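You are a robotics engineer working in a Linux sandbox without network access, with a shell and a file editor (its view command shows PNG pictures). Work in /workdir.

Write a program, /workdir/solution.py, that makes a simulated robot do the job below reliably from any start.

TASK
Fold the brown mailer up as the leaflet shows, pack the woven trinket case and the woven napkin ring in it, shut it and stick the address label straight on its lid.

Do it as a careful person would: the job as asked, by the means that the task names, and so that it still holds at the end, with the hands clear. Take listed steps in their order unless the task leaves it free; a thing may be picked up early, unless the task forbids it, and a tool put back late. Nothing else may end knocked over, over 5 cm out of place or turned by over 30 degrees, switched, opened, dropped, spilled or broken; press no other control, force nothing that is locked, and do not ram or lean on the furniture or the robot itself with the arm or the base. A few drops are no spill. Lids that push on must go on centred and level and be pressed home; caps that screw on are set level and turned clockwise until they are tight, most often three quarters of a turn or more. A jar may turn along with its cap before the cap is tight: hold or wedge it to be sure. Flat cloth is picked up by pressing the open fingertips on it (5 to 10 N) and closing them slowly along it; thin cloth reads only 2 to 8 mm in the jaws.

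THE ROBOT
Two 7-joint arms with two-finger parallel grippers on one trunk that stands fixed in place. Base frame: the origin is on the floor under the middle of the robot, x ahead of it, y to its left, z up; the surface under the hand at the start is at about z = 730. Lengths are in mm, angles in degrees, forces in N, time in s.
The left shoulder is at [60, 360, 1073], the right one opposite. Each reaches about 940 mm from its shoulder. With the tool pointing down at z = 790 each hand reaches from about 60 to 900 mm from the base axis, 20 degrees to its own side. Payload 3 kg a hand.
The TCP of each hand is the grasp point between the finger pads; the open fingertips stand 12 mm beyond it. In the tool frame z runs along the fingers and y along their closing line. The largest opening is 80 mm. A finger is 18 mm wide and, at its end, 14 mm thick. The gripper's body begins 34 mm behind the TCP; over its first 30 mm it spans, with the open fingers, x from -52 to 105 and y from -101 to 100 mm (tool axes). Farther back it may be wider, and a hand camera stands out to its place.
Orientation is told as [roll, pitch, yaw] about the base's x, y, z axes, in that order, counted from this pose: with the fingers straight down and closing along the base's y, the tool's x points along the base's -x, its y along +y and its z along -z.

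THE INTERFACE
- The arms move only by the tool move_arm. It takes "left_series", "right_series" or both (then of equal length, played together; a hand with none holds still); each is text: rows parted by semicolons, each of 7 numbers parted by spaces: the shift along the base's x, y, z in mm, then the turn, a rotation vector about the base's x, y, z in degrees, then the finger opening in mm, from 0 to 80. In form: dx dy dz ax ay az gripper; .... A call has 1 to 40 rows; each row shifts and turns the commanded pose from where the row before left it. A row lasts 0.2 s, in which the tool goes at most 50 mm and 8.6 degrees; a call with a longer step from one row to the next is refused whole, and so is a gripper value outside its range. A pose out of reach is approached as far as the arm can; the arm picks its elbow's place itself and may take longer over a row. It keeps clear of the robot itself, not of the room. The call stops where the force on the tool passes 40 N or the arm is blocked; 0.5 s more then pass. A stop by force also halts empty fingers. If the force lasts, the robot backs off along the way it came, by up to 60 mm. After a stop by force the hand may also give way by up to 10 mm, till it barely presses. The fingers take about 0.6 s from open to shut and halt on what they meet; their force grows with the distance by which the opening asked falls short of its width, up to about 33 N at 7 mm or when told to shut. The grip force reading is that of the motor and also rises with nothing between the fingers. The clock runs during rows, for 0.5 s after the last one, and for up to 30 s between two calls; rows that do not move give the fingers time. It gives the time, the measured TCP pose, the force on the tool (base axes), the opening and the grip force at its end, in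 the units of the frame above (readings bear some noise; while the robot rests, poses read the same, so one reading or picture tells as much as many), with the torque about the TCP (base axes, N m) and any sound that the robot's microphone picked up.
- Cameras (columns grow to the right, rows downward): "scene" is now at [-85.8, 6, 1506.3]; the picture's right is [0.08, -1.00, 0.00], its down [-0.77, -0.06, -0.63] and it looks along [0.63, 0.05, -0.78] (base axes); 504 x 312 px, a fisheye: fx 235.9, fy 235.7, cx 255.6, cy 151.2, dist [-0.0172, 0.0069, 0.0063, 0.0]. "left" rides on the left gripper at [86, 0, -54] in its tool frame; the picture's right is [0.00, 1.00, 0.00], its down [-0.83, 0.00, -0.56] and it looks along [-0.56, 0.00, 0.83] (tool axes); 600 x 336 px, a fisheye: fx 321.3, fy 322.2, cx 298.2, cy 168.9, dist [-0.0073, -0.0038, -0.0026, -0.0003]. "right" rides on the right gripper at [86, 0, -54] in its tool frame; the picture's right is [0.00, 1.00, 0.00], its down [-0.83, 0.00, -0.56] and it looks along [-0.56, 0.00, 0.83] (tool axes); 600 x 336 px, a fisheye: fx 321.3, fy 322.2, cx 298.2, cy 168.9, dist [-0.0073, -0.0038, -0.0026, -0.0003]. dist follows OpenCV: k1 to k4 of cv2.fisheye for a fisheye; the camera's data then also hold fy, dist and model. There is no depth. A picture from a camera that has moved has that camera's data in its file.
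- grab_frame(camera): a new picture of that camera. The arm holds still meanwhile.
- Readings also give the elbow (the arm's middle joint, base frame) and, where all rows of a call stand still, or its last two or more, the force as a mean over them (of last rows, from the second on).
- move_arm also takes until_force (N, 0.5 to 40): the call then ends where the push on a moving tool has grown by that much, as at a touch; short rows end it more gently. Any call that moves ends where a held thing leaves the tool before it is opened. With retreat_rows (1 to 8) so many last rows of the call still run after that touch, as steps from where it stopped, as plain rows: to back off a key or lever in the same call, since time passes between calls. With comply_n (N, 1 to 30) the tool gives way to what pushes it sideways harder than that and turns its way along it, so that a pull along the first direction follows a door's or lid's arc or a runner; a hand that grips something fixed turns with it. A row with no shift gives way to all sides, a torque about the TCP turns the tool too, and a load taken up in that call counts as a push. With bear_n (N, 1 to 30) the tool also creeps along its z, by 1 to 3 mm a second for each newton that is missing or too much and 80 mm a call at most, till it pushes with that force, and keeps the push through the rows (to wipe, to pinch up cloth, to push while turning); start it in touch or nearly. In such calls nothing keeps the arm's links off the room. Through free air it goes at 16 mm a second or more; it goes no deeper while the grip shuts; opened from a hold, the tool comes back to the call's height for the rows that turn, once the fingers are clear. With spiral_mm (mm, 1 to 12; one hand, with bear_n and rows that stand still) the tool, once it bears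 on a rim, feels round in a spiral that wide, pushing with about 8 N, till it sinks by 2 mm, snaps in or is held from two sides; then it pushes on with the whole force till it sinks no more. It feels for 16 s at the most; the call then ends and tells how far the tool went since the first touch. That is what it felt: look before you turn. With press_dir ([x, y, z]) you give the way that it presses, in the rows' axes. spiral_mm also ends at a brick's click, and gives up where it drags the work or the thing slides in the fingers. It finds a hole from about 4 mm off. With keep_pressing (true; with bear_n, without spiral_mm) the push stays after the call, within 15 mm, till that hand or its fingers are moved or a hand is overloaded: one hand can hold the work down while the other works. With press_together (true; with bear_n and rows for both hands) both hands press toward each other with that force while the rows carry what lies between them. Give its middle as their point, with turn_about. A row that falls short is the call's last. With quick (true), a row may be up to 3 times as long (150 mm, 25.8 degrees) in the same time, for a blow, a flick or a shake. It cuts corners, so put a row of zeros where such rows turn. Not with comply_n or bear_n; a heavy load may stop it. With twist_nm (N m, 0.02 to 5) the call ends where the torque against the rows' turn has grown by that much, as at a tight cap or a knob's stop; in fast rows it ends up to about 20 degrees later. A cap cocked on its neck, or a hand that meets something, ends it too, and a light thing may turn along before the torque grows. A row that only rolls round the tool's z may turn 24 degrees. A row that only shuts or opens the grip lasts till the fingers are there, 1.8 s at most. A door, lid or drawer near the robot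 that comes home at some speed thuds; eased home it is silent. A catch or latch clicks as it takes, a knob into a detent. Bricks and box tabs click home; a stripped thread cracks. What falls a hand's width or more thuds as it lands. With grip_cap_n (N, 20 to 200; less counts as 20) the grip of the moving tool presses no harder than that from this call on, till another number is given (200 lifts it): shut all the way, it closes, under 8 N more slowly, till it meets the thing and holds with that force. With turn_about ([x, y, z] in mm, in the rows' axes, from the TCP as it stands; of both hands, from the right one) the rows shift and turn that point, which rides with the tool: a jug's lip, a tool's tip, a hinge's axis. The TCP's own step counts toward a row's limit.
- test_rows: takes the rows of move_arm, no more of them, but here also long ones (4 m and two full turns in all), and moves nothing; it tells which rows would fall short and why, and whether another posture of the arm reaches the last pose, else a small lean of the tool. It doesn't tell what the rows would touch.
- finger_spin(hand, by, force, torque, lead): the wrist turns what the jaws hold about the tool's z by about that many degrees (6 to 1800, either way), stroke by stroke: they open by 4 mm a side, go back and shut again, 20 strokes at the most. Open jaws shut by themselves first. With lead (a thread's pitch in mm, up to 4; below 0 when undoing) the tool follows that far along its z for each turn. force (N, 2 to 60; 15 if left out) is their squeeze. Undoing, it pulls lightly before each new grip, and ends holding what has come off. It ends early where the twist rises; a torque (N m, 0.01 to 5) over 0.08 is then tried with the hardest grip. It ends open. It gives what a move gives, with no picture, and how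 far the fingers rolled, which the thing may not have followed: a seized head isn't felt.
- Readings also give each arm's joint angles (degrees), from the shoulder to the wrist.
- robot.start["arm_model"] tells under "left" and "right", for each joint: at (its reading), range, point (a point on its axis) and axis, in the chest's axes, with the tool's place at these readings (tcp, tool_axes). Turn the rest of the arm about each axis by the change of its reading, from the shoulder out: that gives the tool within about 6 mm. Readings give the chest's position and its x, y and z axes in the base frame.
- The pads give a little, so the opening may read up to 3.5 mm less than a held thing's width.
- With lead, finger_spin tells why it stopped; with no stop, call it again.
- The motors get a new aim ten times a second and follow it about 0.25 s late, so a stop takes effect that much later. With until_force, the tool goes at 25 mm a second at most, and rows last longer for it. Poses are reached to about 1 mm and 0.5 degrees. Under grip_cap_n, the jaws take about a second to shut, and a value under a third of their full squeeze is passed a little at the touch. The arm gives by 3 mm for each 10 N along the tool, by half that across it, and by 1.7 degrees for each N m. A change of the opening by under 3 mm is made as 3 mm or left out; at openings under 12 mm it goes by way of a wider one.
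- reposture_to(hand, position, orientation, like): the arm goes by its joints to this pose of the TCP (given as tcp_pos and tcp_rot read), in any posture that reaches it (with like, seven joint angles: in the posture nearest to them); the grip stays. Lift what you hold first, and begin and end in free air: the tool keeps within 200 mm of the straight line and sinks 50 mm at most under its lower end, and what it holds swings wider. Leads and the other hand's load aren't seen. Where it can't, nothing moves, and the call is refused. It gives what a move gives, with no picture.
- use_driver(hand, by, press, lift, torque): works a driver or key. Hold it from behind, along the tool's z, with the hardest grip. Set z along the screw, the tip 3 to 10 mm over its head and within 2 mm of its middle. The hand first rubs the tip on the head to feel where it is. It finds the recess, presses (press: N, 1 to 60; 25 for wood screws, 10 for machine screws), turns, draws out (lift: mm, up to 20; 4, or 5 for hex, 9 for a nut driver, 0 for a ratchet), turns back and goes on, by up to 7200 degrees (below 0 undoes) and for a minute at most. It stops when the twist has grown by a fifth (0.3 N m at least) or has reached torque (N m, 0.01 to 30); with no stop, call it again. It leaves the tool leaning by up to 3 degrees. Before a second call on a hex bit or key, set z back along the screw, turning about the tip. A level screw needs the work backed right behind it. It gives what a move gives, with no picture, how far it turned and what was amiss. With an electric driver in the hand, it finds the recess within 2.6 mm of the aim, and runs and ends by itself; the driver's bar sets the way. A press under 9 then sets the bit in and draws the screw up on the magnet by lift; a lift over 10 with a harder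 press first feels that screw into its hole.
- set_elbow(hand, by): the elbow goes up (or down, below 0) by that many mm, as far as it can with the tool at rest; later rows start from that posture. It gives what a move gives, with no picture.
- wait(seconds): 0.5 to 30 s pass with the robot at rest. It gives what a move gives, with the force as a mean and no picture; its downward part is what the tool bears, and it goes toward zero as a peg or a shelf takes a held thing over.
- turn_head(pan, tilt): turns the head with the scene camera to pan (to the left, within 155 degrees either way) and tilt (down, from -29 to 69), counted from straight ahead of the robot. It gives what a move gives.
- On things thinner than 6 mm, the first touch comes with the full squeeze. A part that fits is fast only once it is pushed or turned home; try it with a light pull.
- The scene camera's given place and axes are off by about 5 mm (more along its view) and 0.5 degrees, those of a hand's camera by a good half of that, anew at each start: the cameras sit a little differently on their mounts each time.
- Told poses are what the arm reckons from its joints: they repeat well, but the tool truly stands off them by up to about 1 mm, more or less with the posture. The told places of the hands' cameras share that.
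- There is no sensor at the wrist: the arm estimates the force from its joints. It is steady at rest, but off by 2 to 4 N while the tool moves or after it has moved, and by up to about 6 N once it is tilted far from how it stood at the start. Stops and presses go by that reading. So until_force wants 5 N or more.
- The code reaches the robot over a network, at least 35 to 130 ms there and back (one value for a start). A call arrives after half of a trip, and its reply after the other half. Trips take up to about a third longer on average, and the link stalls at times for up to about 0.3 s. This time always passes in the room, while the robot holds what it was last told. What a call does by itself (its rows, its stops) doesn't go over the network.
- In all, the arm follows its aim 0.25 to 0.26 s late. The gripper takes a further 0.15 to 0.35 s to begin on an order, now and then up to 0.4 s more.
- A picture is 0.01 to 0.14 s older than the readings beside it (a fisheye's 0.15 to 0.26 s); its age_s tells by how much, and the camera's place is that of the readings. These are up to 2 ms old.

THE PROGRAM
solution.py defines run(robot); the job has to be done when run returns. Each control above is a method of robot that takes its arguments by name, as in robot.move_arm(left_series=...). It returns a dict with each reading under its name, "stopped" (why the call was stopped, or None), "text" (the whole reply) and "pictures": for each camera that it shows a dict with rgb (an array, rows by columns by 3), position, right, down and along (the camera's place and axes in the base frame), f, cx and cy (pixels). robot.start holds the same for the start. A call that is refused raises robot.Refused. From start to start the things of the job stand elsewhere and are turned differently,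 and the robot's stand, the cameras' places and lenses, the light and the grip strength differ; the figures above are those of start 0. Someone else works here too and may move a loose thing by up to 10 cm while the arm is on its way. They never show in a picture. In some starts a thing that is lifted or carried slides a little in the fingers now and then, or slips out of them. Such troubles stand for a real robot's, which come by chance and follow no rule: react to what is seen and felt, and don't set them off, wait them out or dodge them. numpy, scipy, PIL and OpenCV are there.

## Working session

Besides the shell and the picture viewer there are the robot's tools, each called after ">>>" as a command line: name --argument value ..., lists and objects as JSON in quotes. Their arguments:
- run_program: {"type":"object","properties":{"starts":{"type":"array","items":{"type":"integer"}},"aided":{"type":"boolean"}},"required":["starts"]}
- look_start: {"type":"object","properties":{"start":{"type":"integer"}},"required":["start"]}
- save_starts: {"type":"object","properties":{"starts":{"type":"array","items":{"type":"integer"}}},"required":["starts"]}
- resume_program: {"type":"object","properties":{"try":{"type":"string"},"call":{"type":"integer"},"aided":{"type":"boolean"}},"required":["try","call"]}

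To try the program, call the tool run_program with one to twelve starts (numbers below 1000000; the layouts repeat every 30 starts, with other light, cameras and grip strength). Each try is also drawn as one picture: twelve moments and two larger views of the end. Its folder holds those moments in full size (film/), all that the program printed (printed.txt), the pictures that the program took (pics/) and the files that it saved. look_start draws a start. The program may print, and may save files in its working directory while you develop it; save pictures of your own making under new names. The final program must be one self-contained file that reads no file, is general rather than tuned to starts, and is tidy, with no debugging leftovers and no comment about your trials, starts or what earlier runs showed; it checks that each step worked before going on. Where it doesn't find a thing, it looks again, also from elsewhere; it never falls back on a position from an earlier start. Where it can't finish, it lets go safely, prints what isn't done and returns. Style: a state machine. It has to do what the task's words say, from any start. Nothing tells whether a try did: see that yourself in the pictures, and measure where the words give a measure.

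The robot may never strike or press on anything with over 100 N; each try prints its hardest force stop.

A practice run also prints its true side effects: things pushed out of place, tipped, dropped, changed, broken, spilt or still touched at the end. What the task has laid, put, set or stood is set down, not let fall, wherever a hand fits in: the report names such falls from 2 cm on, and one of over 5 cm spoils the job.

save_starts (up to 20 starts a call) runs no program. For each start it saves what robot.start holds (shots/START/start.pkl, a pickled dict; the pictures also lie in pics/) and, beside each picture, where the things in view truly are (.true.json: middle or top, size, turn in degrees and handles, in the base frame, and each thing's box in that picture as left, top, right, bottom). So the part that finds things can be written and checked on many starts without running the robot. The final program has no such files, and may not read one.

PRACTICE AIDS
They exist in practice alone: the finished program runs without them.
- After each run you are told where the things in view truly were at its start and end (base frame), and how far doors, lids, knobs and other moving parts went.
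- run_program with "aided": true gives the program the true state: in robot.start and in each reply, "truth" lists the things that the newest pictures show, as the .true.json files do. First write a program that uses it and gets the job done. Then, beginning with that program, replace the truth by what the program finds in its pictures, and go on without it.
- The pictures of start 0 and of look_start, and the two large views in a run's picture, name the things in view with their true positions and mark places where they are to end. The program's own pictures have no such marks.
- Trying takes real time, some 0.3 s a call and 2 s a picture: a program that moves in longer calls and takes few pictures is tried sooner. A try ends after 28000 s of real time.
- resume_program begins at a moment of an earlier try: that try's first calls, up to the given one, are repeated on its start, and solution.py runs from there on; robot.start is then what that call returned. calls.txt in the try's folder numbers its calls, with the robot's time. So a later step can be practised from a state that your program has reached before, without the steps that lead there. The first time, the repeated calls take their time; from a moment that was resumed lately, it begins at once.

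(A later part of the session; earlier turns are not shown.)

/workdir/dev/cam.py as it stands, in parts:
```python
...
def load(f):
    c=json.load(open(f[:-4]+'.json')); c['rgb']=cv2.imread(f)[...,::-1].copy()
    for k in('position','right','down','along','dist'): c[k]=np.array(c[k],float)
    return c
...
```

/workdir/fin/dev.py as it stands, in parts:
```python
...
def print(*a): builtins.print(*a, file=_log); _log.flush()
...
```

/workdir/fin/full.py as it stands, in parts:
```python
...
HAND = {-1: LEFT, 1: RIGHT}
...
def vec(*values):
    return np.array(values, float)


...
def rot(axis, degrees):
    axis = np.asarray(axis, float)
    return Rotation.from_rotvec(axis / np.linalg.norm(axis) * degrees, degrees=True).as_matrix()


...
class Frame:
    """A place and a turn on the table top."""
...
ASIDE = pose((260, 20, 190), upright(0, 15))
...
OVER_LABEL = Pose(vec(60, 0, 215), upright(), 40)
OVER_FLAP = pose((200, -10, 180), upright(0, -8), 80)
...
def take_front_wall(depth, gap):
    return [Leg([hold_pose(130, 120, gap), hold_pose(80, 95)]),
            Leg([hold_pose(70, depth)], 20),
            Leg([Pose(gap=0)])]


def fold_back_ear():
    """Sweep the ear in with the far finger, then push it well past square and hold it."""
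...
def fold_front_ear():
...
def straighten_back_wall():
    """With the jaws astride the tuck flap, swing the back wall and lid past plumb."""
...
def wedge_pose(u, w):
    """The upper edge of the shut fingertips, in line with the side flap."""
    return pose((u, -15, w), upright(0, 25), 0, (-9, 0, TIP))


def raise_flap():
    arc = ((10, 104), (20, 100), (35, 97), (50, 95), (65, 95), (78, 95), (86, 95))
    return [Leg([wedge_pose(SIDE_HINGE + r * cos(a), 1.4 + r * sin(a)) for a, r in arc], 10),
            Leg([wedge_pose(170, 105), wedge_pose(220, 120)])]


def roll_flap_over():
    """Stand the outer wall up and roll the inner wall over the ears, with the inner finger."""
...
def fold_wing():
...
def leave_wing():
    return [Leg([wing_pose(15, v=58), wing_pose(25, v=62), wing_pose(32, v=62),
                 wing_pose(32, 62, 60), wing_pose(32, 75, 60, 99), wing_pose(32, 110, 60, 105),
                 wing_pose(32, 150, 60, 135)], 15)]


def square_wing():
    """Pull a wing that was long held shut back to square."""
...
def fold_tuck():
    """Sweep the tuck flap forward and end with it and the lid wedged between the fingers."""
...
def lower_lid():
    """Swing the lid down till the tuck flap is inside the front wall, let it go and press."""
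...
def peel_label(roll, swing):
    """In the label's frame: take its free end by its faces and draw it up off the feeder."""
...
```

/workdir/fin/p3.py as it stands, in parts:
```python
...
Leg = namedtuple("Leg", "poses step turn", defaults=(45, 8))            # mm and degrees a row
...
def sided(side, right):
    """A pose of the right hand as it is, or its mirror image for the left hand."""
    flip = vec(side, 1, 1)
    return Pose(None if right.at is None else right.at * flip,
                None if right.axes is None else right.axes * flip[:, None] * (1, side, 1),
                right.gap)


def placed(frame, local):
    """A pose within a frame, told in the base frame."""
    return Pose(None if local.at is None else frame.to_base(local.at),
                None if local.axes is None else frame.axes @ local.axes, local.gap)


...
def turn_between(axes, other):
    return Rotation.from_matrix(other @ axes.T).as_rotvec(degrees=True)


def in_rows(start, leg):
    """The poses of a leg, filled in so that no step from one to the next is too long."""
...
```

```bash
cd /workdir/fin; ./L 064_start10 64 190; grep -h "fit.*left', 'left\|fit.*right', 'right\|thing" ../runs/064*/log.txt | grep -v "thing [4-8] " | cut -c1-200
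```

```text
21:21:38
#### 064_start10
239 t432 set_down l[23,-8,13] g13.3 F[0,-2,-2] | 
240 t434 let_up l[23,-9,36] g13.3 F[1,-3,-4] | 
241 t435 set_down l[23,-8,96] g13.3 F[0,-1,-3] | 
== pack call 241 t435 cpu6 [ 10  15  17 140 -10  26  37] [ -29  -11   19  138    4   52 -103]
242 t437 locate l[0,-19,228] g80.1 F[-1,-1,-2] | 
   fit 244 TRAY ['left'] q1.00 [493.6 152.3 -89.1] moved [ 0.8 -1.  -0. ] err [-2.3 -0.4 -0.1]
   thing 244 trinket case [486.3 181. ] err [1.3 3. ]
   thing 244 napkin ring [489. 107.] err [2. 1.]
== shut_lid call 244 t438 cpu6 [  7  -6  20 142   3  44  25] [ -29  -11   19  138    4   52 -103]
245 t442 shut_lid l[-128,-59,108] g19.9 F[-1,-3,-1] r[260,20,191] g79.8 F[2,2,-1] | 
246 t444 set_postu l[-128,-59,108] g19.9 F[-1,-3,-1] J[[28,0,-14,161,35,15,-109],[-8,6,34,137,18,33,-80]] | 
247 t444 hold_fron l[-148,-61,148] g19.9 F[1,-2,-1] | 
248 t446 set_postu l[-148,-62,148] g19.9 F[2,-2,-1] J[[-11,-10,22,163,33,24,-109],[-8,6,34,137,18,33,-80]] | 
249 t447 hold_fron l[-78,-57,83] g19.9 F[-1,-1,-1] | 
250 t448 hold_fron l[-68,-53,33] g19.9 F[0,-3,0] | 
251 t450 hold_fron l[-68,-53,33] g2.8 F[0,-2,0] | mailer[495,150,735,-89,3] case[483,179,746,-107,3]
252 t450 hold_fron l[-68,-53,33] g2.8 F[0,-3,5] | 
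253 t453 shut_lid r[116,102,106] g39.9 F[1,-1,0] | 
254 t455 shut_lid r[66,50,101] g40.2 F[2,0,-1] | Rwing=135
255 t457 shut_lid r[58,51,95] g5.6 F[1,-2,0] | mailer[495,151,732,-88,1] Rwing=172
256 t458 shut_lid r[59,52,94] g5.6 F[1,1,2] | case[484,179,744,-107,0]
257 t459 let_go l[-68,-53,33] g39.9 F[-1,-3,-1] | 
258 t460 let_go l[-80,-53,100] g39.9 F[0,-1,-2] | 
259 t461 shut_lid l[-189,-54,171] g39.9 F[-1,-1,0] | 
260 t464 shut_lid l[-115,102,105] g39.9 F[-2,-4,-2] | 
261 t467 shut_lid l[-65,51,99] g39.9 F[-4,-5,-1] | Lwing=132
262 t468 shut_lid l[-59,52,95] g5.6 F[-3,-4,-2] | Lwing=172
263 t471 shut_lid l[-151,45,135] g31.5 F[-2,-3,-4] | Lwing=91 ring[489,109,743,-3,0] case[487,182,744,-109,0]
264 t474 shut_lid l[-10,109,197] g43.8 F[-1,-1,-1] | 
265 t478 shut_lid l[-10,47,161] g43.8 F[1,-2,2] | lid=3 tuck=85
266 t480 shut_lid l[-10,42,140] g38.8 F[-1,-1,3] | tuck=103
267 t483 shut_lid r[150,44,136] g31.8 F[1,0,-1] | mailer[500,152,732,-89,0] Rwing=104 ring[492,108,744,-2,0]
268 t488 shut_lid r[103,-1,109] g49.7 F[1,1,0] | 
269 t490 shut_lid r[77,32,109] g49.7 F[0,0,0] | 
270 t491 shut_lid r[87,32,109] g50.0 F[2,0,-1] | Rwing=92
271 t493 shut_lid r[178,-8,151] g49.7 F[1,2,-1] | 
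272 t495 shut_lid r[261,20,191] g49.7 F[0,3,0] | 
   fit 274 TRAY ['right'] q0.83 [498.4 152.  -88.8] moved [0.3 4.8 0.4] err [-0.1 -0.6  0.2]
275 t500 shut_lid l[-10,8,123] g31.5 F[-1,-1,2] | mailer[490,152,731,-89,0] back=91 lid=16 tuck=129 ring[486,107,743,-2,0] case[482,181,744,-107,0]
276 t503 shut_lid l[-9,-23,78] g32.2 F[2,-2,1] | lid=62 tuck=133
277 t506 shut_lid l[-10,-42,78] g61.9 F[1,-2,-1] | lid=69 tuck=104
278 t508 shut_lid l[-10,-46,59] g61.6 F[-1,-2,1] | lid=89 tuck=91
279 t509 shut_lid l[-10,-46,57] g61.2 F[-1,-4,7] | tuck=88
280 t516 shut_lid l[-10,-45,57] g61.2 F[-1,-4,7] | lid=92
281 t517 shut_lid l[-11,-45,65] g61.6 F[1,-2,-3] | 
282 t519 shut_lid l[-11,-45,135] g61.6 F[0,-3,-3] | 
283 t523 locate l[0,-30,187] g79.4 F[2,-1,-1] | 
   fit 285 PARCEL ['left'] q0.73 [489.4 154.7 -88.4] moved [-2.8 -8.9  0.3] err [-1.7 -0.6  0.6]
   brown 0.0
== take_label call 285 t524 cpu6 [ -7  -2  34 144   2  38  27] [-59  62  87 132 -63  56 -25]
286 t527 take_labe l[-260,20,189] g79.4 F[0,-3,-2] | 
287 t529 set_postu l[-260,20,189] g79.4 F[0,-2,-2] J[[-24,-3,13,145,23,43,-117],[-59,62,87,132,-63,56,-25]] | 
288 t531 take_labe r[61,0,203] g39.9 F[1,0,1] | 
289 t533 set_postu r[61,1,203] g39.9 F[0,0,0] J[[-24,-3,13,145,23,43,-117],[-104,53,99,144,-60,66,-73]] | 
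290 t534 set_postu r[61,1,203] g39.9 F[0,1,-1] J[[-24,-3,13,145,23,43,-117],[-107,38,101,145,-48,55,-80]] | 
   fit 292 LABEL ['right'] q0.98 [ 466.2 -346.6  -70. ] moved [ 0.1 -0.6  2. ] err [ 0.3 -0.9  0. ]
293 test right hand would fall short: row 1, 2, 3, 4, 5, 6, 7, 8, 9, 10 (row 1: the arm would meet the robot's body; short by 35.0 mm and 16.0 degrees; another
294 test right hand would fall short: row 1, 2, 3, 4, 5, 6, 7, 8, 9, 10 (row 1: the arm would meet the robot's body; short by 20.0 mm and 8.0 degrees; another 
295 test right hand would fall short: row 1, 2, 3, 4, 5, 6, 7, 8, 9 (row 1: the arm would meet the robot's body; short by 6.0 mm and 2.0 degrees; another postu
296 test right hand would fall short: row 1, 2, 3, 4, 5, 6, 7, 8, 9, 10 (row 1: the arm would meet the robot's body; short by 28.0 mm and 13.0 degrees; another
297 test every row is in reach
298 t538 take_labe r[14,-36,163] g39.9 F[2,2,-1] J[[-24,-3,13,145,23,43,-117],[-125,27,98,171,-42,-2,-101]] |  !! right hand out of reach, approached as far as the arm can: row 5 (row 5: the
TROUBLE take_label out of reach, approached as far as the arm can: row 5 (row 5: the arm would meet the robot's body; short by 8.0 mm and 3.0
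END t538 label[467,-346,805,-70,0] mailer[490,153,731,-89,0] back=91 front=89 LbackEar=89 LfrontEar=89 Linner=90 Lwing=91 Louter=90 Ltop=89 lid=92 RbackEar=89 RfrontEar=89 Rinner=90 Rwing=92
   fit 16 BLANK ['left', 'left'] q0.91 [406.8 -28.9 -84.1] moved [ -0.9 -11.   -0.1] err [-1.4 -3.1 -0.1] [ 3.  -1.   0.2  0.  -0.  -0.1] [ 3.  -1.   0.2  0.  -0.  -0.1]
   fit 16 BLANK ['right', 'right'] q0.87 [410.5 -30.7 -84.2] moved [ 1.3 -7.5 -0.2] err [ 0.8  0.5 -0.2] [ 1.6  2.1 -0.8 -0.1  0.1  0. ] [ 1.6  2.1 -0.8 -0.1  0.1  0. ]
   thing 19 trinket case [420.7 275.9] err [-0.3  0.9]
   thing 32 napkin ring [533.9 216.7] err [-0.1  0.7]
   fit 15 BLANK ['left', 'left'] q0.90 [ 385.7  -64.  -103.2] moved [-2.5 -0.3 -0.1] err [-1.7 -1.7 -0.2] [ 1.5  1.4 -0.7 -0.1 -0.  -0. ] [ 1.5  1.4 -0.7 -0.1 -0.  -0. ]
   fit 15 BLANK ['right', 'right'] q0.95 [ 386.5  -66.4 -103.2] moved [-0.3  1.  -0.1] err [ 0.6 -0.4 -0.2] [ 1.   2.8  0.9 -0.1  0.2  0.1] [ 1.   2.8  0.9 -0.1  0.2  0.1]
   thing 18 trinket case [567.4 307.2] err [1.4 2.2]
   thing 31 napkin ring [427.3 248.5] err [1.3 1.5]
150 t288 let_up l[-90,-10,17] g9.4 F[0,-2,-1] J[[17,24,-1,146,1,10,16],[34,36,12,125,-13,10,-35]] |  !! stopped in row 2 (left hand): the held thing left the tool; the commanded pose is now the measur
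192 t362 lock_wall r[90,-8,18] g9.8 F[0,-2,1] J[[-1,22,24,154,36,-2,-105],[37,39,7,114,-10,28,50]] | front=87 Rinner=100 Rtop=80 !! heard: click stopped in row 9 (right hand): the held thing left the 
   thing 205 trinket case None err None
   thing 205 napkin ring None err None
   thing 209 trinket case [639.8 421.2] err [0.8 2.2]
   thing 225 trinket case [486.5 181.2] err [1.5 2.2]
   thing 225 napkin ring None err None
   thing 229 napkin ring [401.9 421.4] err [0.9 1.4]
   thing 244 trinket case [486.3 181. ] err [1.3 3. ]
   thing 244 napkin ring [489. 107.] err [2. 1.]
   fit 15 BLANK ['left', 'left'] q0.82 [553.6  27.6   3.6] moved [-8.2 -0.1  0.2] err [1.7 1.5 0.6] [ 0.9 -0.8  0.1  0.   0.   0. ] [ 0.9 -0.8  0.1  0.   0.   0. ]
   fit 15 BLANK ['right', 'right'] q0.94 [551.2  25.2   3.4] moved [-10.8  -2.3  -0.1] err [-0.9 -0.7  0.4] [ 0.7  0.5 -2.8 -0.1 -0.1 -0.1] [ 0.7  0.5 -2.8 -0.1 -0.1 -0.1]
   thing 18 napkin ring [397.9 311. ] err [3.9 1. ]
   fit 16 BLANK ['left', 'left'] q0.87 [543.4 -70.4  61.8] moved [-5.2 -7.3 -0.3] err [-0.2  1.7 -0.2] [ 2.2 -0.9  3.3 -0.1 -0.  -0.1] [ 2.2 -0.9  3.3 -0.1 -0.  -0.1]
   fit 16 BLANK ['right', 'right'] q0.87 [545.5 -70.   61.9] moved [-3.9 -8.9 -0.3] err [ 1.2  0.  -0.1] [-0.1 -0.4 -2.6 -0.1 -0.1 -0. ] [-0.1 -0.4 -2.6 -0.1 -0.1 -0. ]
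   thing 19 trinket case [465.6 148.5] err [1.6 0.5]
   thing 32 napkin ring [625.8 256.9] err [1.8 0.9]
   fit 14 BLANK ['left', 'left'] q0.90 [599.8 -60.1 -71.7] moved [ 0.9 -6.9 -0.3] err [-1.2 -0.9  0.3] [ 3.8 -1.3 -0.   0.   0.1 -0. ] [ 3.8 -1.3 -0.   0.   0.1 -0. ]
   fit 14 BLANK ['right', 'right'] q0.88 [602.7 -60.2 -71.5] moved [ 1.9 -4.1 -0.1] err [-0.2  1.9  0.5] [ 0.5 -2.2  0.7  0.  -0.1 -0.1] [ 0.5 -2.2  0.7  0.  -0.1 -0.1]
   thing 18 trinket case [660.1 305.5] err [1.1 1.5]
   fit 16 BLANK ['left', 'left'] q0.91 [397.3 -50.9 -92.8] moved [  4.6 -12.3  -0.1] err [-3.1  0.2  0.2] [ 1.   3.1  3.  -0.1  0.  -0. ] [ 1.   3.1  3.  -0.1  0.  -0. ]
   fit 16 BLANK ['right', 'right'] q0.92 [397.1 -53.9 -92.9] moved [  7.6 -12.4  -0.2] err [-0.1  0.1  0.1] [-0.8  0.6  1.5 -0.1 -0.  -0. ] [-0.8  0.6  1.5 -0.1 -0.  -0. ]
   thing 19 napkin ring [518.7 234.1] err [3.7 2.1]
```

```bash
cd /workdir/fin; cat > t_post.py <<'EOF'
import pickle,sys
exec(''.join(open(f'/workdir/fin/p{k}.py').read() for k in (1,3,4)))
S=pickle.load(open('/workdir/shots/4/start.pkl','rb')); np.set_printoptions(precision=0,suppress=True,linewidth=200)
def tool(model,j):
    at, axes = vec(*model["tcp"]), np.transpose(model["tool_axes"])
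    for i in reversed(range(7)):
        turn = rot(model["axis"][i], j[i] - model["at"][i])
        at, axes = turn @ (at - model["point"][i]) + model["point"][i], turn @ axes
    return at+(0,0,1073), axes
def ik(side,p,q,tw):
    m=S['arm_model'][HAND[side]]
    def miss(j):
        at,ax=tool(m,j); return [*(at-p.at),*5*turn_between(ax,p.axes),j[2]-tw]
    r=optimize.least_squares(miss,q); return r.x,r.cost
M={'bear':fold_back_ear(),'fear':fold_front_ear(),'straight':straighten_back_wall(),'flap':[Leg([wedge_pose(250,90),wedge_pose(230,12)])]+raise_flap(),'roll':roll_flap_over(),'wing':fold_wing()+leave_wing(),'sq':square_wing(),'tuck':fold_tuck()+lower_lid(),'hold':take_front_wall(39,40)}
if __name__=='__main__':
  for x,y in eval(sys.argv[1]):
    f=Frame(x,y,-90); print('work',x,y)
    for name,legs in M.items():
      row=[]
      for tw in eval(sys.argv[2]):
        q=vec(10,10,tw,135,0,40,-60); Q=[]
        cur=placed(f,OVER_FLAP)
        for l in legs:
            for p in in_rows(cur,Leg([placed(f,a) for a in l.poses],60,15)):
                q,c=ik(1,p,q,tw); Q.append(q); cur=p
        Q=np.array(Q); row.append('tw%d J2 %d..%d J4 %d J5 %d..%d J6 %d..%d J7 %d..%d'%(tw,Q[:,1].min(),Q[:,1].max(),Q[:,3].max(),Q[:,4].min(),Q[:,4].max(),Q[:,5].min(),Q[:,5].max(),Q[:,6].min(),Q[:,6].max()))
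      print('%-8s'%name,' | '.join(row))
EOF
time python3 t_post.py "[(510,30),(433,0),(490,-150)]" "[20]"
```

```text
work 510 30
bear     tw20 J2 7..37 J4 141 J5 -50..109 J6 -2..34 J7 -135..56
fear     tw20 J2 2..28 J4 153 J5 0..88 J6 6..30 J7 -136..-63
straight tw20 J2 10..38 J4 128 J5 -19..-3 J6 32..75 J7 -67..-37
flap     tw20 J2 5..29 J4 146 J5 2..63 J6 15..30 J7 -136..-71
roll     tw20 J2 4..33 J4 145 J5 -28..-7 J6 18..41 J7 -44..54
wing     tw20 J2 7..35 J4 135 J5 2..82 J6 33..52 J7 -145..-71
sq       tw20 J2 3..24 J4 147 J5 -1..163 J6 6..29 J7 -177..-55
tuck     tw20 J2 6..52 J4 134 J5 -88..17 J6 23..93 J7 -85..29
hold     tw20 J2 5..30 J4 148 J5 -31..12 J6 6..28 J7 -69..-31
work 433 0
bear     tw20 J2 -4..31 J4 154 J5 -80..127 J6 -6..34 J7 -150..80
fear     tw20 J2 -10..22 J4 166 J5 9..116 J6 5..28 J7 -160..-68
straight tw20 J2 -2..24 J4 144 J5 -15..2 J6 26..66 J7 -71..-37
flap     tw20 J2 -7..23 J4 160 J5 11..83 J6 16..28 J7 -155..-78
roll     tw20 J2 -8..26 J4 160 J5 -34..0 J6 10..37 J7 -48..62
wing     tw20 J2 -4..25 J4 150 J5 11..90 J6 31..54 J7 -154..-77
sq       tw20 J2 -9..14 J4 161 J5 7..166 J6 7..27 J7 -177..-61
tuck     tw20 J2 -6..36 J4 149 J5 -93..25 J6 18..81 J7 -92..40
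hold     tw20 J2 -6..23 J4 162 J5 4..32 J6 -4..24 J7 -81..-63
work 490 -150
bear     tw20 J2 0..30 J4 153 J5 -57..97 J6 -3..44 J7 -144..45
fear     tw20 J2 -8..19 J4 166 J5 8..85 J6 12..29 J7 -158..-92
straight tw20 J2 0..24 J4 149 J5 -7..-1 J6 22..67 J7 -86..-63
flap     tw20 J2 -2..26 J4 152 J5 7..52 J6 22..37 J7 -143..-98
roll     tw20 J2 -5..25 J4 152 J5 -36..-4 J6 14..34 J7 -67..43
wing     tw20 J2 0..31 J4 145 J5 8..67 J6 35..63 J7 -150..-95
sq       tw20 J2 -6..12 J4 156 J5 8..129 J6 19..32 J7 -158..-84
tuck     tw20 J2 -2..34 J4 150 J5 -119..20 J6 10..85 J7 -106..46
hold     tw20 J2 -5..20 J4 161 J5 5..54 J6 0..24 J7 -119..-88
real	0m8.333s
user	0m8.192s
sys	0m0.144s
```

```bash
cd /workdir/fin; grep -n "J\[\[\|==" ../runs/064_start4/log.txt | tail -6 | cut -c1-200; grep "fit.*R1" ../runs/064_start4/log.txt; grep -n "J\[\[\|==" ../runs/064_start10/log.txt | sed -n 10,34p | cut -c1-170; cat > t_sim.py <<'EOF'
exec(open('/workdir/fin/t_post.py').read().split("if __name__")[0])
def jac(m,j):
    R=np.eye(3); t=np.zeros(3); ax=[];pt=[]
    for i in range(7):
        a=np.array(m['axis'][i]); p=np.array(m['point'][i])+(0,0,1073)
        ax.append(R@a); pt.append(R@p+t); Ri=rot(a,j[i]-m['at'][i]); t=t+R@(p-Ri@p); R=R@Ri
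    P=R@(np.array(m['tcp'])+(0,0,1073))+t
    return P,R@np.transpose(m['tool_axes']),np.vstack([np.cross(ax,(P-pt)/1000).T,np.transpose(ax)*0.3]),np.array(pt)
def follow(side,q,rows,null=None,w=np.ones(7)):
    m=S['arm_model'][HAND[side]]; rg=np.array(m['range']); Q=[]; q=np.array(q,float)
    for p in rows:
        for it in range(30):
            P,R,J,_=jac(m,q); e=np.r_[(p.at-P)/1000,np.radians(turn_between(R,p.axes))*0.3]
            if np.linalg.norm(e)<2e-4: break
            Ji=(w[:,None]*J.T)@np.linalg.inv(J@(w[:,None]*J.T)+1e-5*np.eye(6)); dq=Ji@e; dq*=min(1,0.1/abs(dq).max())
            if null: dq+=(np.eye(7)-Ji@J)@null(q,rg)
            q=np.clip(q+np.degrees(dq),*rg.T)
        Q.append([*q,np.linalg.norm(e)*1000])
    return np.array(Q)
def rows_of(f,side,start,legs):
    out=[]; cur=placed(f,sided(side,start))
    for l in legs:
        r=in_rows(cur,l._replace(poses=[placed(f,sided(side,a)) for a in l.poses if a.at is not None]))
        if r: out+=r; cur=r[-1]
    return out
if __name__=='__main__':
    f=Frame(511,29,-90); r=rows_of(f,1,OVER_FLAP,fold_back_ear()+fold_front_ear()+[Leg([OVER_FLAP])])
    for q in ([2,4,23,137,-13,43,-55],[-8,4,33,137,-13,43,-55]): print(follow(1,q,r)[::-10][::-1])
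    f=Frame(494,152,-89); r=rows_of(f,1,ASIDE,fold_wing()+leave_wing()+square_wing()+[Leg([ASIDE])])
    print(follow(1,[-8,6,34,137,18,33,-80],r)[::-8][::-1])
EOF
python3 t_sim.py
```

```text
33:== bring_to_brink call 29 t43 cpu3 [ -2  26   6 120  -5  33   7] [  3 -18  20 153   8  45  16]
45:== raise_walls call 42 t62 cpu4 [  4  -3  33 153   4  30 -56] [ 12 -10  15 162   6  28 -68]
47:44 t68 set_postu l[-67,-70,90] g80.0 F[-1,-1,0] J[[42,6,21,154,-51,29,21],[21,14,10,140,35,40,-160]] | 
63:== right_ears call 61 t108 cpu4 [  4  28  21 143 -32   4 -37] [ -15  -37   24  174   42   48 -116]
65:63 t111 set_postu r[199,-10,181] g79.4 F[0,0,1] J[[4,28,21,143,-32,4,-37],[-1,4,27,138,-14,43,-55]] | 
79:78 t153 locate_he r[160,-70,113] g80.0 F[1,-1,1] J[[4,28,21,143,-32,3,-37],[-30,43,66,124,138,-33,-209]] |  !! right hand out of reach, approached as far as the arm can: row 1 (row 1: joint 6, 7 at
   fit 65 R1 ['right'] q0.69 [510.2  27.8 -90.1] moved [ 2.2  0.2 -0.1] err [ 0.2 -0.8 -0.1]
59:57 t84 set_postu l[-68,-71,90] g80.1 F[0,-2,-1] J[[43,6,20,154,-50,29,21],[15,14,16,140,33,40,-159]] | 
75:== right_ears call 74 t124 cpu4 [-18  25  24 152 -46   0 -41] [ -14  -37   23  174   41   47 -115]
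77:76 t128 set_postu r[200,-11,179] g80.1 F[0,0,-1] J[[-18,25,24,152,-46,0,-41],[18,12,20,127,-14,48,-42]] | 
92:92 t173 set_postu r[200,-9,181] g80.1 F[1,-1,-1] J[[-18,25,24,152,-46,0,-41],[20,12,18,127,-14,48,-43]] | 
95:== left_ears call 94 t174 cpu4 [-18  25  24 152 -46   0 -41] [ 20  12  18 127 -14  48 -43]
104:103 t187 set_postu l[-199,-10,179] g79.8 F[0,-1,-2] J[[-92,46,96,145,-63,65,-41],[34,36,12,124,-13,11,-35]] | 
105:104 t188 set_postu l[-199,-10,180] g79.8 F[0,0,-2] J[[-95,33,98,146,-54,55,-47],[34,36,12,124,-13,11,-35]] | 
106:105 t191 set_postu l[-199,-11,180] g79.8 F[0,-1,-2] J[[-19,-6,23,150,-9,37,-78],[34,36,12,124,-13,11,-35]] | 
127:== left_wall call 126 t243 cpu5 [ -5   4   7 127   0  53 -87] [ 34  36  12 124 -13  11 -35]
150:150 t288 let_up l[-90,-10,17] g9.4 F[0,-2,-1] J[[17,24,-1,146,1,10,16],[34,36,12,125,-13,10,-35]] |  !! stopped in row 2 (left hand): the held thing left the tool; th
160:160 t308 bear l[-89,-9,14] g10.5 F[-4,-8,28] J[[17,24,-1,146,1,9,16],[34,36,12,124,-13,10,-35]] | back=82 Linner=97 Ltop=82 !! heard: click
165:== right_wall call 164 t313 cpu5 [ 17  11  -1 149   1  20  16] [ 34  36  12 125 -13  10 -35]
167:166 t318 set_postu l[-148,-62,150] g39.5 F[0,-2,-1] J[[-6,-10,16,163,30,24,-106],[34,36,12,125,-13,10,-35]] | 
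192:192 t362 lock_wall r[90,-8,18] g9.8 F[0,-2,1] J[[-1,22,24,154,36,-2,-105],[37,39,7,114,-10,28,50]] | front=87 Rinner=100 Rtop=80 !! heard: click stopped in row 9 (rig
201:201 t376 set_postu r[438,520,278] g79.8 F[1,0,0] J[[0,5,21,158,32,11,-100],[-29,-11,19,138,4,52,-103]] | 
202:== pack call 201 t376 cpu5 [   0    5   21  158   32   11 -100] [ -29  -11   19  138    4   52 -103]
204:203 t382 set_postu l[0,-20,230] g79.8 F[0,-2,-3] J[[2,-6,25,141,4,44,25],[-29,-11,19,138,4,52,-103]] | 
209:207 t387 set_postu l[-1,1,100] g71.8 F[0,-1,-2] J[[-26,27,20,120,-15,35,4],[-29,-11,19,138,4,52,-103]] | 
222:== pack call 221 t407 cpu6 [ -8  14  29 144 -17  25  36] [ -29  -11   19  138    4   52 -103]
224:223 t410 set_postu l[-1,-20,227] g79.8 F[1,-2,-2] J[[5,-6,22,142,3,44,25],[-29,-11,19,138,4,52,-103]] | 
229:227 t416 set_postu l[-23,-1,100] g21.7 F[0,-2,-2] J[[-23,-2,10,165,1,17,-14],[-29,-11,19,138,4,52,-103]] | 
242:== pack call 241 t435 cpu6 [ 10  15  17 140 -10  26  37] [ -29  -11   19  138    4   52 -103]
247:== shut_lid call 244 t438 cpu6 [  7  -6  20 142   3  44  25] [ -29  -11   19  138    4   52 -103]
249:246 t444 set_postu l[-128,-59,108] g19.9 F[-1,-3,-1] J[[28,0,-14,161,35,15,-109],[-8,6,34,137,18,33,-80]] | 
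251:248 t446 set_postu l[-148,-62,148] g19.9 F[2,-2,-1] J[[-11,-10,22,163,33,24,-109],[-8,6,34,137,18,33,-80]] | 
[[ -16.   39.   36.  126.   48.   18. -124.    0.]
 [ -13.   39.   40.  129.   58.   12. -112.    0.]
 [ -25.   60.   63.  125.   79.  -19. -122.    0.]
 [   7.   30.   23.  134.   65.    1.  -70.    0.]
 [  49.   33.  -12.  129.   45.    9.  -14.    0.]
 [  49.   33.  -12.  130.   46.    9.  -15.    0.]
 [  31.   15.    5.  146.   55.    7.  -60.    0.]
 [  22.   24.   22.  144.   84.    7. -132.    0.]
 [  24.   26.   15.  139.   69.   10. -121.    0.]
 [  27.   27.   14.  137.   66.   10. -116.    0.]
 [  28.    4.   -3.  138.  -11.   42.  -57.    0.]]
[[ -24.   43.   43.  128.   34.   14. -114.    0.]
 [ -21.   43.   46.  131.   44.    7. -102.    0.]
 [ -23.   53.   58.  131.   57.  -14.  -95.    0.]
 [   3.   31.   27.  135.   59.   -1.  -65.    0.]
 [  48.   33.  -11.  129.   44.    9.  -13.    0.]
 [  47.   32.  -11.  130.   44.    8.  -14.    0.]
 [  29.   15.    8.  147.   53.    6.  -59.    0.]
 [  18.   24.   25.  144.   82.    5. -132.    0.]
 [  21.   26.   18.  139.   67.    9. -119.    0.]
 [  24.   28.   17.  137.   64.    9. -115.    0.]
 [  25.    4.    0.  138.  -11.   42.  -57.    0.]]
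[[ -20.   38.   48.  119.   37.   25. -106.    0.]
 [ -24.   56.   58.  117.   44.   17. -123.    0.]
 [ -17.   60.   59.  114.   46.   11. -123.    0.]
 [ -18.   60.   60.  116.   46.   10. -124.    0.]
 [ -33.   50.   64.  127.   47.   18. -124.    0.]
 [   4.   37.   43.  141.   21.  -33.  -39.   34.]
 [  20.   38.   26.  131.   14.  -32.  -27.    0.]
 [  11.   25.   26.  149.    0.  -33.  -15.   14.]
 [ -56.   39.   81.  135.  -40.   40.  -39.    0.]]
```

```bash
cd /workdir/fin; python3 t_plan.py | cut -c1-22 | tr '\n' ';'; cat > t_sim2.py <<'EOF'
exec(open('/workdir/fin/t_sim.py').read().split("if __name__=='__main__':\n    f=Frame(511")[0])
from multiprocessing import Pool
def start(f,p,tw):
    q=vec(10,10,tw,135,0,40,-60); return ik(1,placed(f,p),q,tw)[0]
def one(a):
    name,x,y,tw=a; p,legs=MM[name]; f=Frame(x,y,-90); q=start(f,p,tw)
    Q=follow(1,q,rows_of(f,1,p,legs))
    return '%3d,%4d,%3d,%2d'%(Q[:,5].min(),Q[:,6].min(),Q[-1,2]-tw,Q[:,7].max())
def table(names,tws=(-20,0,20,40),W=((440,0),(500,0),(570,0),(490,150),(490,-150),(450,210),(450,-210))):
    with Pool(4) as P:
        for n in names:
            print(n,W)
            for tw in tws: print('  %3d'%tw,' | '.join(P.map(one,[(n,x,y,tw) for x,y in W])))
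MM={'bear':(OVER_FLAP,fold_back_ear()),'fear':(OVER_FLAP,fold_front_ear()+[Leg([OVER_FLAP])]),'ears':(OVER_FLAP,fold_back_ear()+fold_front_ear()+[Leg([OVER_FLAP])]),
 'wall':(OVER_FLAP,[Leg([wedge_pose(250,90),wedge_pose(230,12)])]+raise_flap()+roll_flap_over()),
 'wingR':(ASIDE,fold_wing()+leave_wing()+square_wing()+[Leg([ASIDE])]),'wingL':(ASIDE,fold_wing()+leave_wing()+fold_tuck()+lower_lid())}
if __name__=='__main__': table(MM)
EOF
nproc; time python3 t_sim2.py
```

```text
import 0.0 23608 265; 0 work 462 0 c31 brin; 1 work 447 60 c21 bri; 2 work 495 210 c31 br; 3 work 510 135 c21 br; 4 work 495 30 c30 bri; 5 work 497 150 c32 br; 6 work 501 105 c24 br; 7 work 499 105 c27 br; 8 work 495 135 c25 br; 9 work 493 165 c24 br;10 work 495 150 c32 br;11 work 503 165 c29 br;12 work 506 150 c25 br;13 work 447 15 c20 bri;14 work 495 165 c31 br;15 work 495 165 c23 br;16 work 443 -15 c18 br;17 work 510 210 c22 br;18 work 480 195 c20 br;19 work 495 105 c23 br;20 work 446 60 c26 bri;21 work 495 105 c32 br;22 work 435 225 c23 br;23 work 495 210 c20 br;24 work 577 45 c30 bri;25 work 435 120 c21 br;26 work 433 0 c40 brin;27 work 494 135 c20 br;28 work 495 120 c29 br;29 work 495 210 c29 br;2
bear ((440, 0), (500, 0), (570, 0), (490, 150), (490, -150), (450, 210), (450, -210))
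  -20   6,-149, -1, 0 |   9,-142, -2, 0 |  14,-132, -4, 0 |   6,-131, -8, 0 |  10,-151, -2, 0 |   2,-130,-11, 0 |  11,-158, -8, 0
    0   0,-149,-10, 0 |   4,-140,-15, 0 |   8,-126,-17, 0 |  -1,-126,-25, 0 |   4,-148, -9, 0 |  -6,-127,-29, 0 |   4,-155, -8, 0
   20  -5,-149,-26, 0 |   0,-136,-31, 0 |  -5,-114,-31, 0 | -22,-107,-43, 0 |   1,-144,-20, 0 | -24, -98,-48, 0 |   0,-151,-14, 0
   40 -26,-149,  0, 0 | -22,-118,-50, 0 |  -7, -94,-43, 0 | -17, -79,-57, 0 |   0,-134,-34, 0 | -19, -68,-61, 0 |  -3,-145,-25, 0
fear ((440, 0), (500, 0), (570, 0), (490, 150), (490, -150), (450, 210), (450, -210))
  -20  12,-145, -6, 0 |  16,-141, -5, 0 |  15,-130, -3, 0 |   4,-114,  0, 0 |  20,-158,-11, 0 |  -1, -98,  0, 0 |  -1,-144,-88,31
    0  13,-150, -5, 0 |  11,-143, -5, 0 |   7,-123, -4, 0 |  -4, -94, -1, 0 |  19,-158,-10, 0 |  -6, -74,  2, 0 |  20,-169,-12,11
   20   8,-155, -5, 0 |   3,-144, -8, 0 |   0,-103, -5, 0 |  -6, -72,  0, 0 |  14,-158,-10, 0 |  -7, -52,  3, 0 |  18,-168,-12, 0
   40   1,-161, -6, 0 |  -9,-132,-17, 0 |  -1, -84, -4, 0 |  -7, -49,  1, 0 |   9,-157,-14, 0 |  -7, -32,  4, 0 |  13,-168,-13, 0
ears ((440, 0), (500, 0), (570, 0), (490, 150), (490, -150), (450, 210), (450, -210))
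  -20   5,-150, 12, 0 |   9,-142,  1, 0 |  14,-132, -5, 0 |   5,-131, -3, 0 |  10,-158,  1, 0 |   1,-130, -3, 0 |  11,-168,  3,14
    0   0,-154,  8, 0 |   4,-143, -6, 0 |   8,-127,-12, 0 |  -1,-126,-15, 0 |   4,-158, -2, 0 |  -6,-127,-19, 0 |   4,-168,  0, 2
   20  -5,-156, -1, 0 |   0,-143,-18, 0 |  -5,-121,-21, 0 | -22,-109,-31, 0 |   1,-158,-10, 0 | -24, -98,-35, 0 |   0,-168, -4, 0
   40 -33,-209, 11,143 | -22,-144,-34, 0 |  -7, -99,-22, 0 | -17, -85,-32, 0 |   0,-158,-22, 0 | -19, -71,-35, 0 |  -3,-168,-14, 0
wall ((440, 0), (500, 0), (570, 0), (490, 150), (490, -150), (450, 210), (450, -210))
  -20  11,-156,  5, 0 |  17,-147,  0, 0 |  23,-136, -1, 0 |  16,-134, -3, 0 |  13,-157,  3, 0 |  13,-133, -4, 0 |   7,-165,  8, 0
    0  10,-155, -3, 0 |  15,-144, -7, 0 |  20,-128,-10, 0 |   9,-129,-13, 0 |  10,-153, -5, 0 |   3,-128,-15, 0 |   5,-160, -2, 0
   20  10,-154,-12, 0 |  13,-137,-17, 0 |  14,-113,-19, 0 |   0,-106,-23, 0 |  10,-146,-15, 0 |  -5, -95,-25, 0 |   5,-154,-15, 0
   40  11,-152,-22, 0 |   6,-121,-28, 0 |  12, -94,-29, 0 |  -1, -76,-33, 0 |  12,-136,-26, 0 |  -6, -63,-35, 0 |   7,-145,-26, 0
wingR ((440, 0), (500, 0), (570, 0), (490, 150), (490, -150), (450, 210), (450, -210))
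  -20  16,-167,  9, 0 |  16,-161, 12, 0 |  13,-151, 12, 0 |   7,-164,  5, 0 |  26,-155, 10, 0 |   5,-163, -8, 2 |  31,-157,  9, 0
    0  17,-174,  7, 2 |  13,-170, 13, 0 |   8,-163, 14, 0 |   7,-166,-14, 3 |  23,-158, 10, 0 |   5,-166,-28, 3 |  29,-156,  9, 0
   20  17,-179, -8, 9 |  11,-183, 21, 0 |   0,-177, 19, 0 |   7,-180,-34, 9 |  19,-163, 16, 0 |   5,-182,-48, 8 |  27,-158, 13, 0
   40  17,-183,-28,10 |   2,-188,  3, 0 | -33,-119, 21,11 | -33,-119, 43,49 |  12,-175, 77, 0 | -33,-115, 43,53 |  20,-165, 31, 0
wingL ((440, 0), (500, 0), (570, 0), (490, 150), (490, -150), (450, 210), (450, -210))
  -20  -4,-153, 22, 0 |  -5,-148, 17, 0 |  -3,-142, 11, 0 |  12,-143,  8, 0 | -25,-153, 27, 0 |  31,-144, 30,409 |  -2,-157, 29, 0
    0  10,-153, 13, 0 |   0,-147, 10, 0 |  -1,-139,  6, 0 |  15,-144,  2, 0 |   0,-150, 15, 0 |  27,-146, 10,409 |   1,-155, 20, 0
   20  16,-153,  5, 0 |  12,-145,  0, 0 |   6,-133, -3, 0 |  21,-141, -5, 0 |   5,-147,  5, 0 |  14,-146, -9,409 |   4,-151, 12, 0
   40  21,-150, -2, 0 |  18,-135,-10, 0 |  15,-119,-14, 0 |   5,-119,-17, 0 |   9,-138, -5, 0 |  -2,-115,-29,409 |   7,-144,  1, 0
real	0m13.791s
user	0m23.904s
sys	0m0.182s
```

```bash
cd /workdir/fin; cat > t_sim3.py <<'EOF'
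exec(open('/workdir/fin/t_sim2.py').read().split("if __name__=='__main__': table")[0])
import json,glob
def lab(n):
    for f in glob.glob(f'/workdir/shots/{n}/pics/*.true.json'):
        for t in json.load(open(f))['things']:
            if t['name']=='address label': return Frame(*t['centre'][:2],t['yaw'])
def one(a):
    n,tw,roll,sw=a; f=lab(n); q=start(f,OVER_LABEL,tw); Q=follow(1,q,rows_of(f,1,OVER_LABEL,peel_label(roll,sw)))
    pts=np.array([jac(S['arm_model']['right'],q[:7])[3] for q in Q])
    return 'J4 %3d J5 %4d J7 %4d wx%3d e%2d'%(Q[:,3].max(),Q[abs(Q[:,4]).argmax(),4],Q[:,6].min(),pts[:,5,0].min(),Q[:,7].max())
with Pool(2) as P:
    for n in range(30):
        f=lab(n)
        if f.x<560: print('%2d'%n,vec(f.x,f.y,f.yaw),' | '.join(P.map(one,[(n,tw,48,0) for tw in(-20,10,40)]+[(n,10,34,0)])))
print([(int(lab(n).x),int(lab(n).y),int(lab(n).yaw)) for n in range(30)])
EOF
python3 t_sim3.py; grep -h " test " ../runs/064_start10/log.txt | head -2; python3 - <<'EOF'
import pickle
S=pickle.load(open('/workdir/shots/4/start.pkl','rb')); import numpy as np
print(np.round(S['arm_model']['right']['point']))
EOF
```

```text
 1 [ 531. -378.  -63.] J4 158 J5  144 J7 -209 wx347 e199 | J4 157 J5  144 J7 -209 wx356 e218 | J4 157 J5  143 J7 -209 wx356 e234 | J4 154 J5  121 J7 -209 wx381 e128
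 2 [ 525. -267.  -61.] J4 158 J5  149 J7 -209 wx336 e222 | J4 156 J5  149 J7 -209 wx346 e250 | J4 156 J5  148 J7 -209 wx350 e274 | J4 155 J5  134 J7 -209 wx368 e142
 3 [ 477. -337. -108.] J4 169 J5 -144 J7  -64 wx298 e 0 | J4 174 J5   -8 J7  -76 wx231 e118 | J4 174 J5   32 J7  -89 wx225 e118 | J4 174 J5  -10 J7  -76 wx249 e41
 4 [ 387. -434. -101.] J4 174 J5  164 J7 -209 wx-64 e638 | J4 174 J5  131 J7 -128 wx-112 e580 | J4 174 J5  164 J7 -209 wx245 e108 | J4 174 J5 -138 J7 -118 wx-58 e638
 8 [ 450. -346.  -80.] J4 174 J5  -23 J7 -121 wx203 e238 | J4 174 J5   35 J7 -143 wx216 e219 | J4 174 J5  163 J7 -209 wx254 e18 | J4 174 J5   40 J7 -136 wx232 e103
 9 [ 523. -302.  -75.] J4 174 J5   61 J7 -163 wx237 e196 | J4 158 J5  164 J7 -209 wx346 e284 | J4 157 J5  164 J7 -209 wx351 e306 | J4 159 J5  151 J7 -209 wx349 e185
10 [ 467. -346.  -70.] J4 174 J5   17 J7 -161 wx228 e154 | J4 172 J5  154 J7 -209 wx272 e176 | J4 174 J5  154 J7 -209 wx267 e64 | J4 167 J5  143 J7 -209 wx308 e214
11 [ 522. -323. -113.] J4 159 J5 -133 J7  -57 wx353 e 0 | J4 161 J5 -133 J7  -64 wx342 e 0 | J4 170 J5    9 J7  -73 wx268 e35 | J4 161 J5 -120 J7  -65 wx343 e 0
14 [ 461. -329.  -73.] J4 174 J5   -6 J7 -149 wx220 e193 | J4 174 J5   51 J7 -158 wx222 e194 | J4 174 J5  158 J7 -209 wx262 e18 | J4 174 J5   52 J7 -153 wx238 e78
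17 [ 529. -264. -105.] J4 156 J5 -135 J7  -59 wx361 e 0 | J4 158 J5 -134 J7  -64 wx361 e 0 | J4 168 J5  -15 J7  -71 wx278 e36 | J4 158 J5 -121 J7  -65 wx358 e 0
21 [ 499. -373.  -90.] J4 174 J5  -10 J7  -95 wx211 e247 | J4 174 J5   32 J7 -122 wx215 e246 | J4 165 J5  164 J7 -209 wx314 e47 | J4 174 J5   25 J7 -115 wx253 e77
22 [ 494. -205. -109.] J4 158 J5 -117 J7  -43 wx322 e 0 | J4 160 J5 -119 J7  -50 wx323 e 0 | J4 167 J5    9 J7  -60 wx251 e 0 | J4 159 J5 -108 J7  -51 wx334 e 0
23 [ 435. -253. -105.] J4 174 J5  -75 J7  -50 wx229 e31 | J4 174 J5  -10 J7  -66 wx215 e100 | J4 174 J5   52 J7  -83 wx175 e35 | J4 174 J5  -23 J7  -66 wx239 e70
25 [ 534. -292.  -71.] J4 158 J5  156 J7 -209 wx340 e251 | J4 155 J5  159 J7 -209 wx351 e267 | J4 154 J5  160 J7 -209 wx356 e292 | J4 156 J5  142 J7 -209 wx364 e149
26 [ 521. -448. -103.] J4 174 J5   -8 J7  -92 wx227 e217 | J4 174 J5   18 J7 -106 wx225 e216 | J4 160 J5  164 J7 -209 wx346 e259 | J4 170 J5    9 J7  -98 wx279 e43
28 [ 503. -355.  -90.] J4 174 J5   -9 J7  -92 wx214 e243 | J4 174 J5   25 J7 -113 wx216 e245 | J4 163 J5  164 J7 -209 wx316 e129 | J4 174 J5   17 J7 -105 wx256 e67
29 [ 506. -271. -108.] J4 160 J5 -131 J7  -55 wx338 e 0 | J4 169 J5  -57 J7  -63 wx285 e24 | J4 171 J5   11 J7  -73 wx250 e23 | J4 162 J5 -119 J7  -63 wx331 e 0
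[(689, -242, -92), (531, -378, -63), (525, -267, -61), (477, -337, -108), (387, -434, -101), (628, -257, -77), (588, -306, -97), (711, -253, -53), (450, -346, -80), (523, -302, -75), (467, -346, -70), (522, -323, -113), (640, -255, -115), (665, -166, -93), (461, -329, -73), (602, -240, -85), (676, -205, -113), (529, -264, -105), (561, -226, -121), (586, -322, -119), (613, -329, -69), (499, -373, -90), (494, -205, -109), (435, -253, -105), (755, -342, -61), (534, -292, -71), (521, -448, -103), (625, -268, -60), (503, -355, -90), (506, -271, -108)]
293 test right hand would fall short: row 1, 2, 3, 4, 5, 6, 7, 8, 9, 10 (row 1: the arm would meet the robot's body; short by 35.0 mm and 16.0 degrees; another
294 test right hand would fall short: row 1, 2, 3, 4, 5, 6, 7, 8, 9, 10 (row 1: the arm would meet the robot's body; short by 20.0 mm and 8.0 degrees; another 
[[  60. -360.    0.]
 [  60. -360.    0.]
 [ -31. -369.  302.]
 [  46. -353.  326.]
 [ 403. -285.  176.]
 [ 403. -285.  176.]
 [ 490. -270.   69.]]
```

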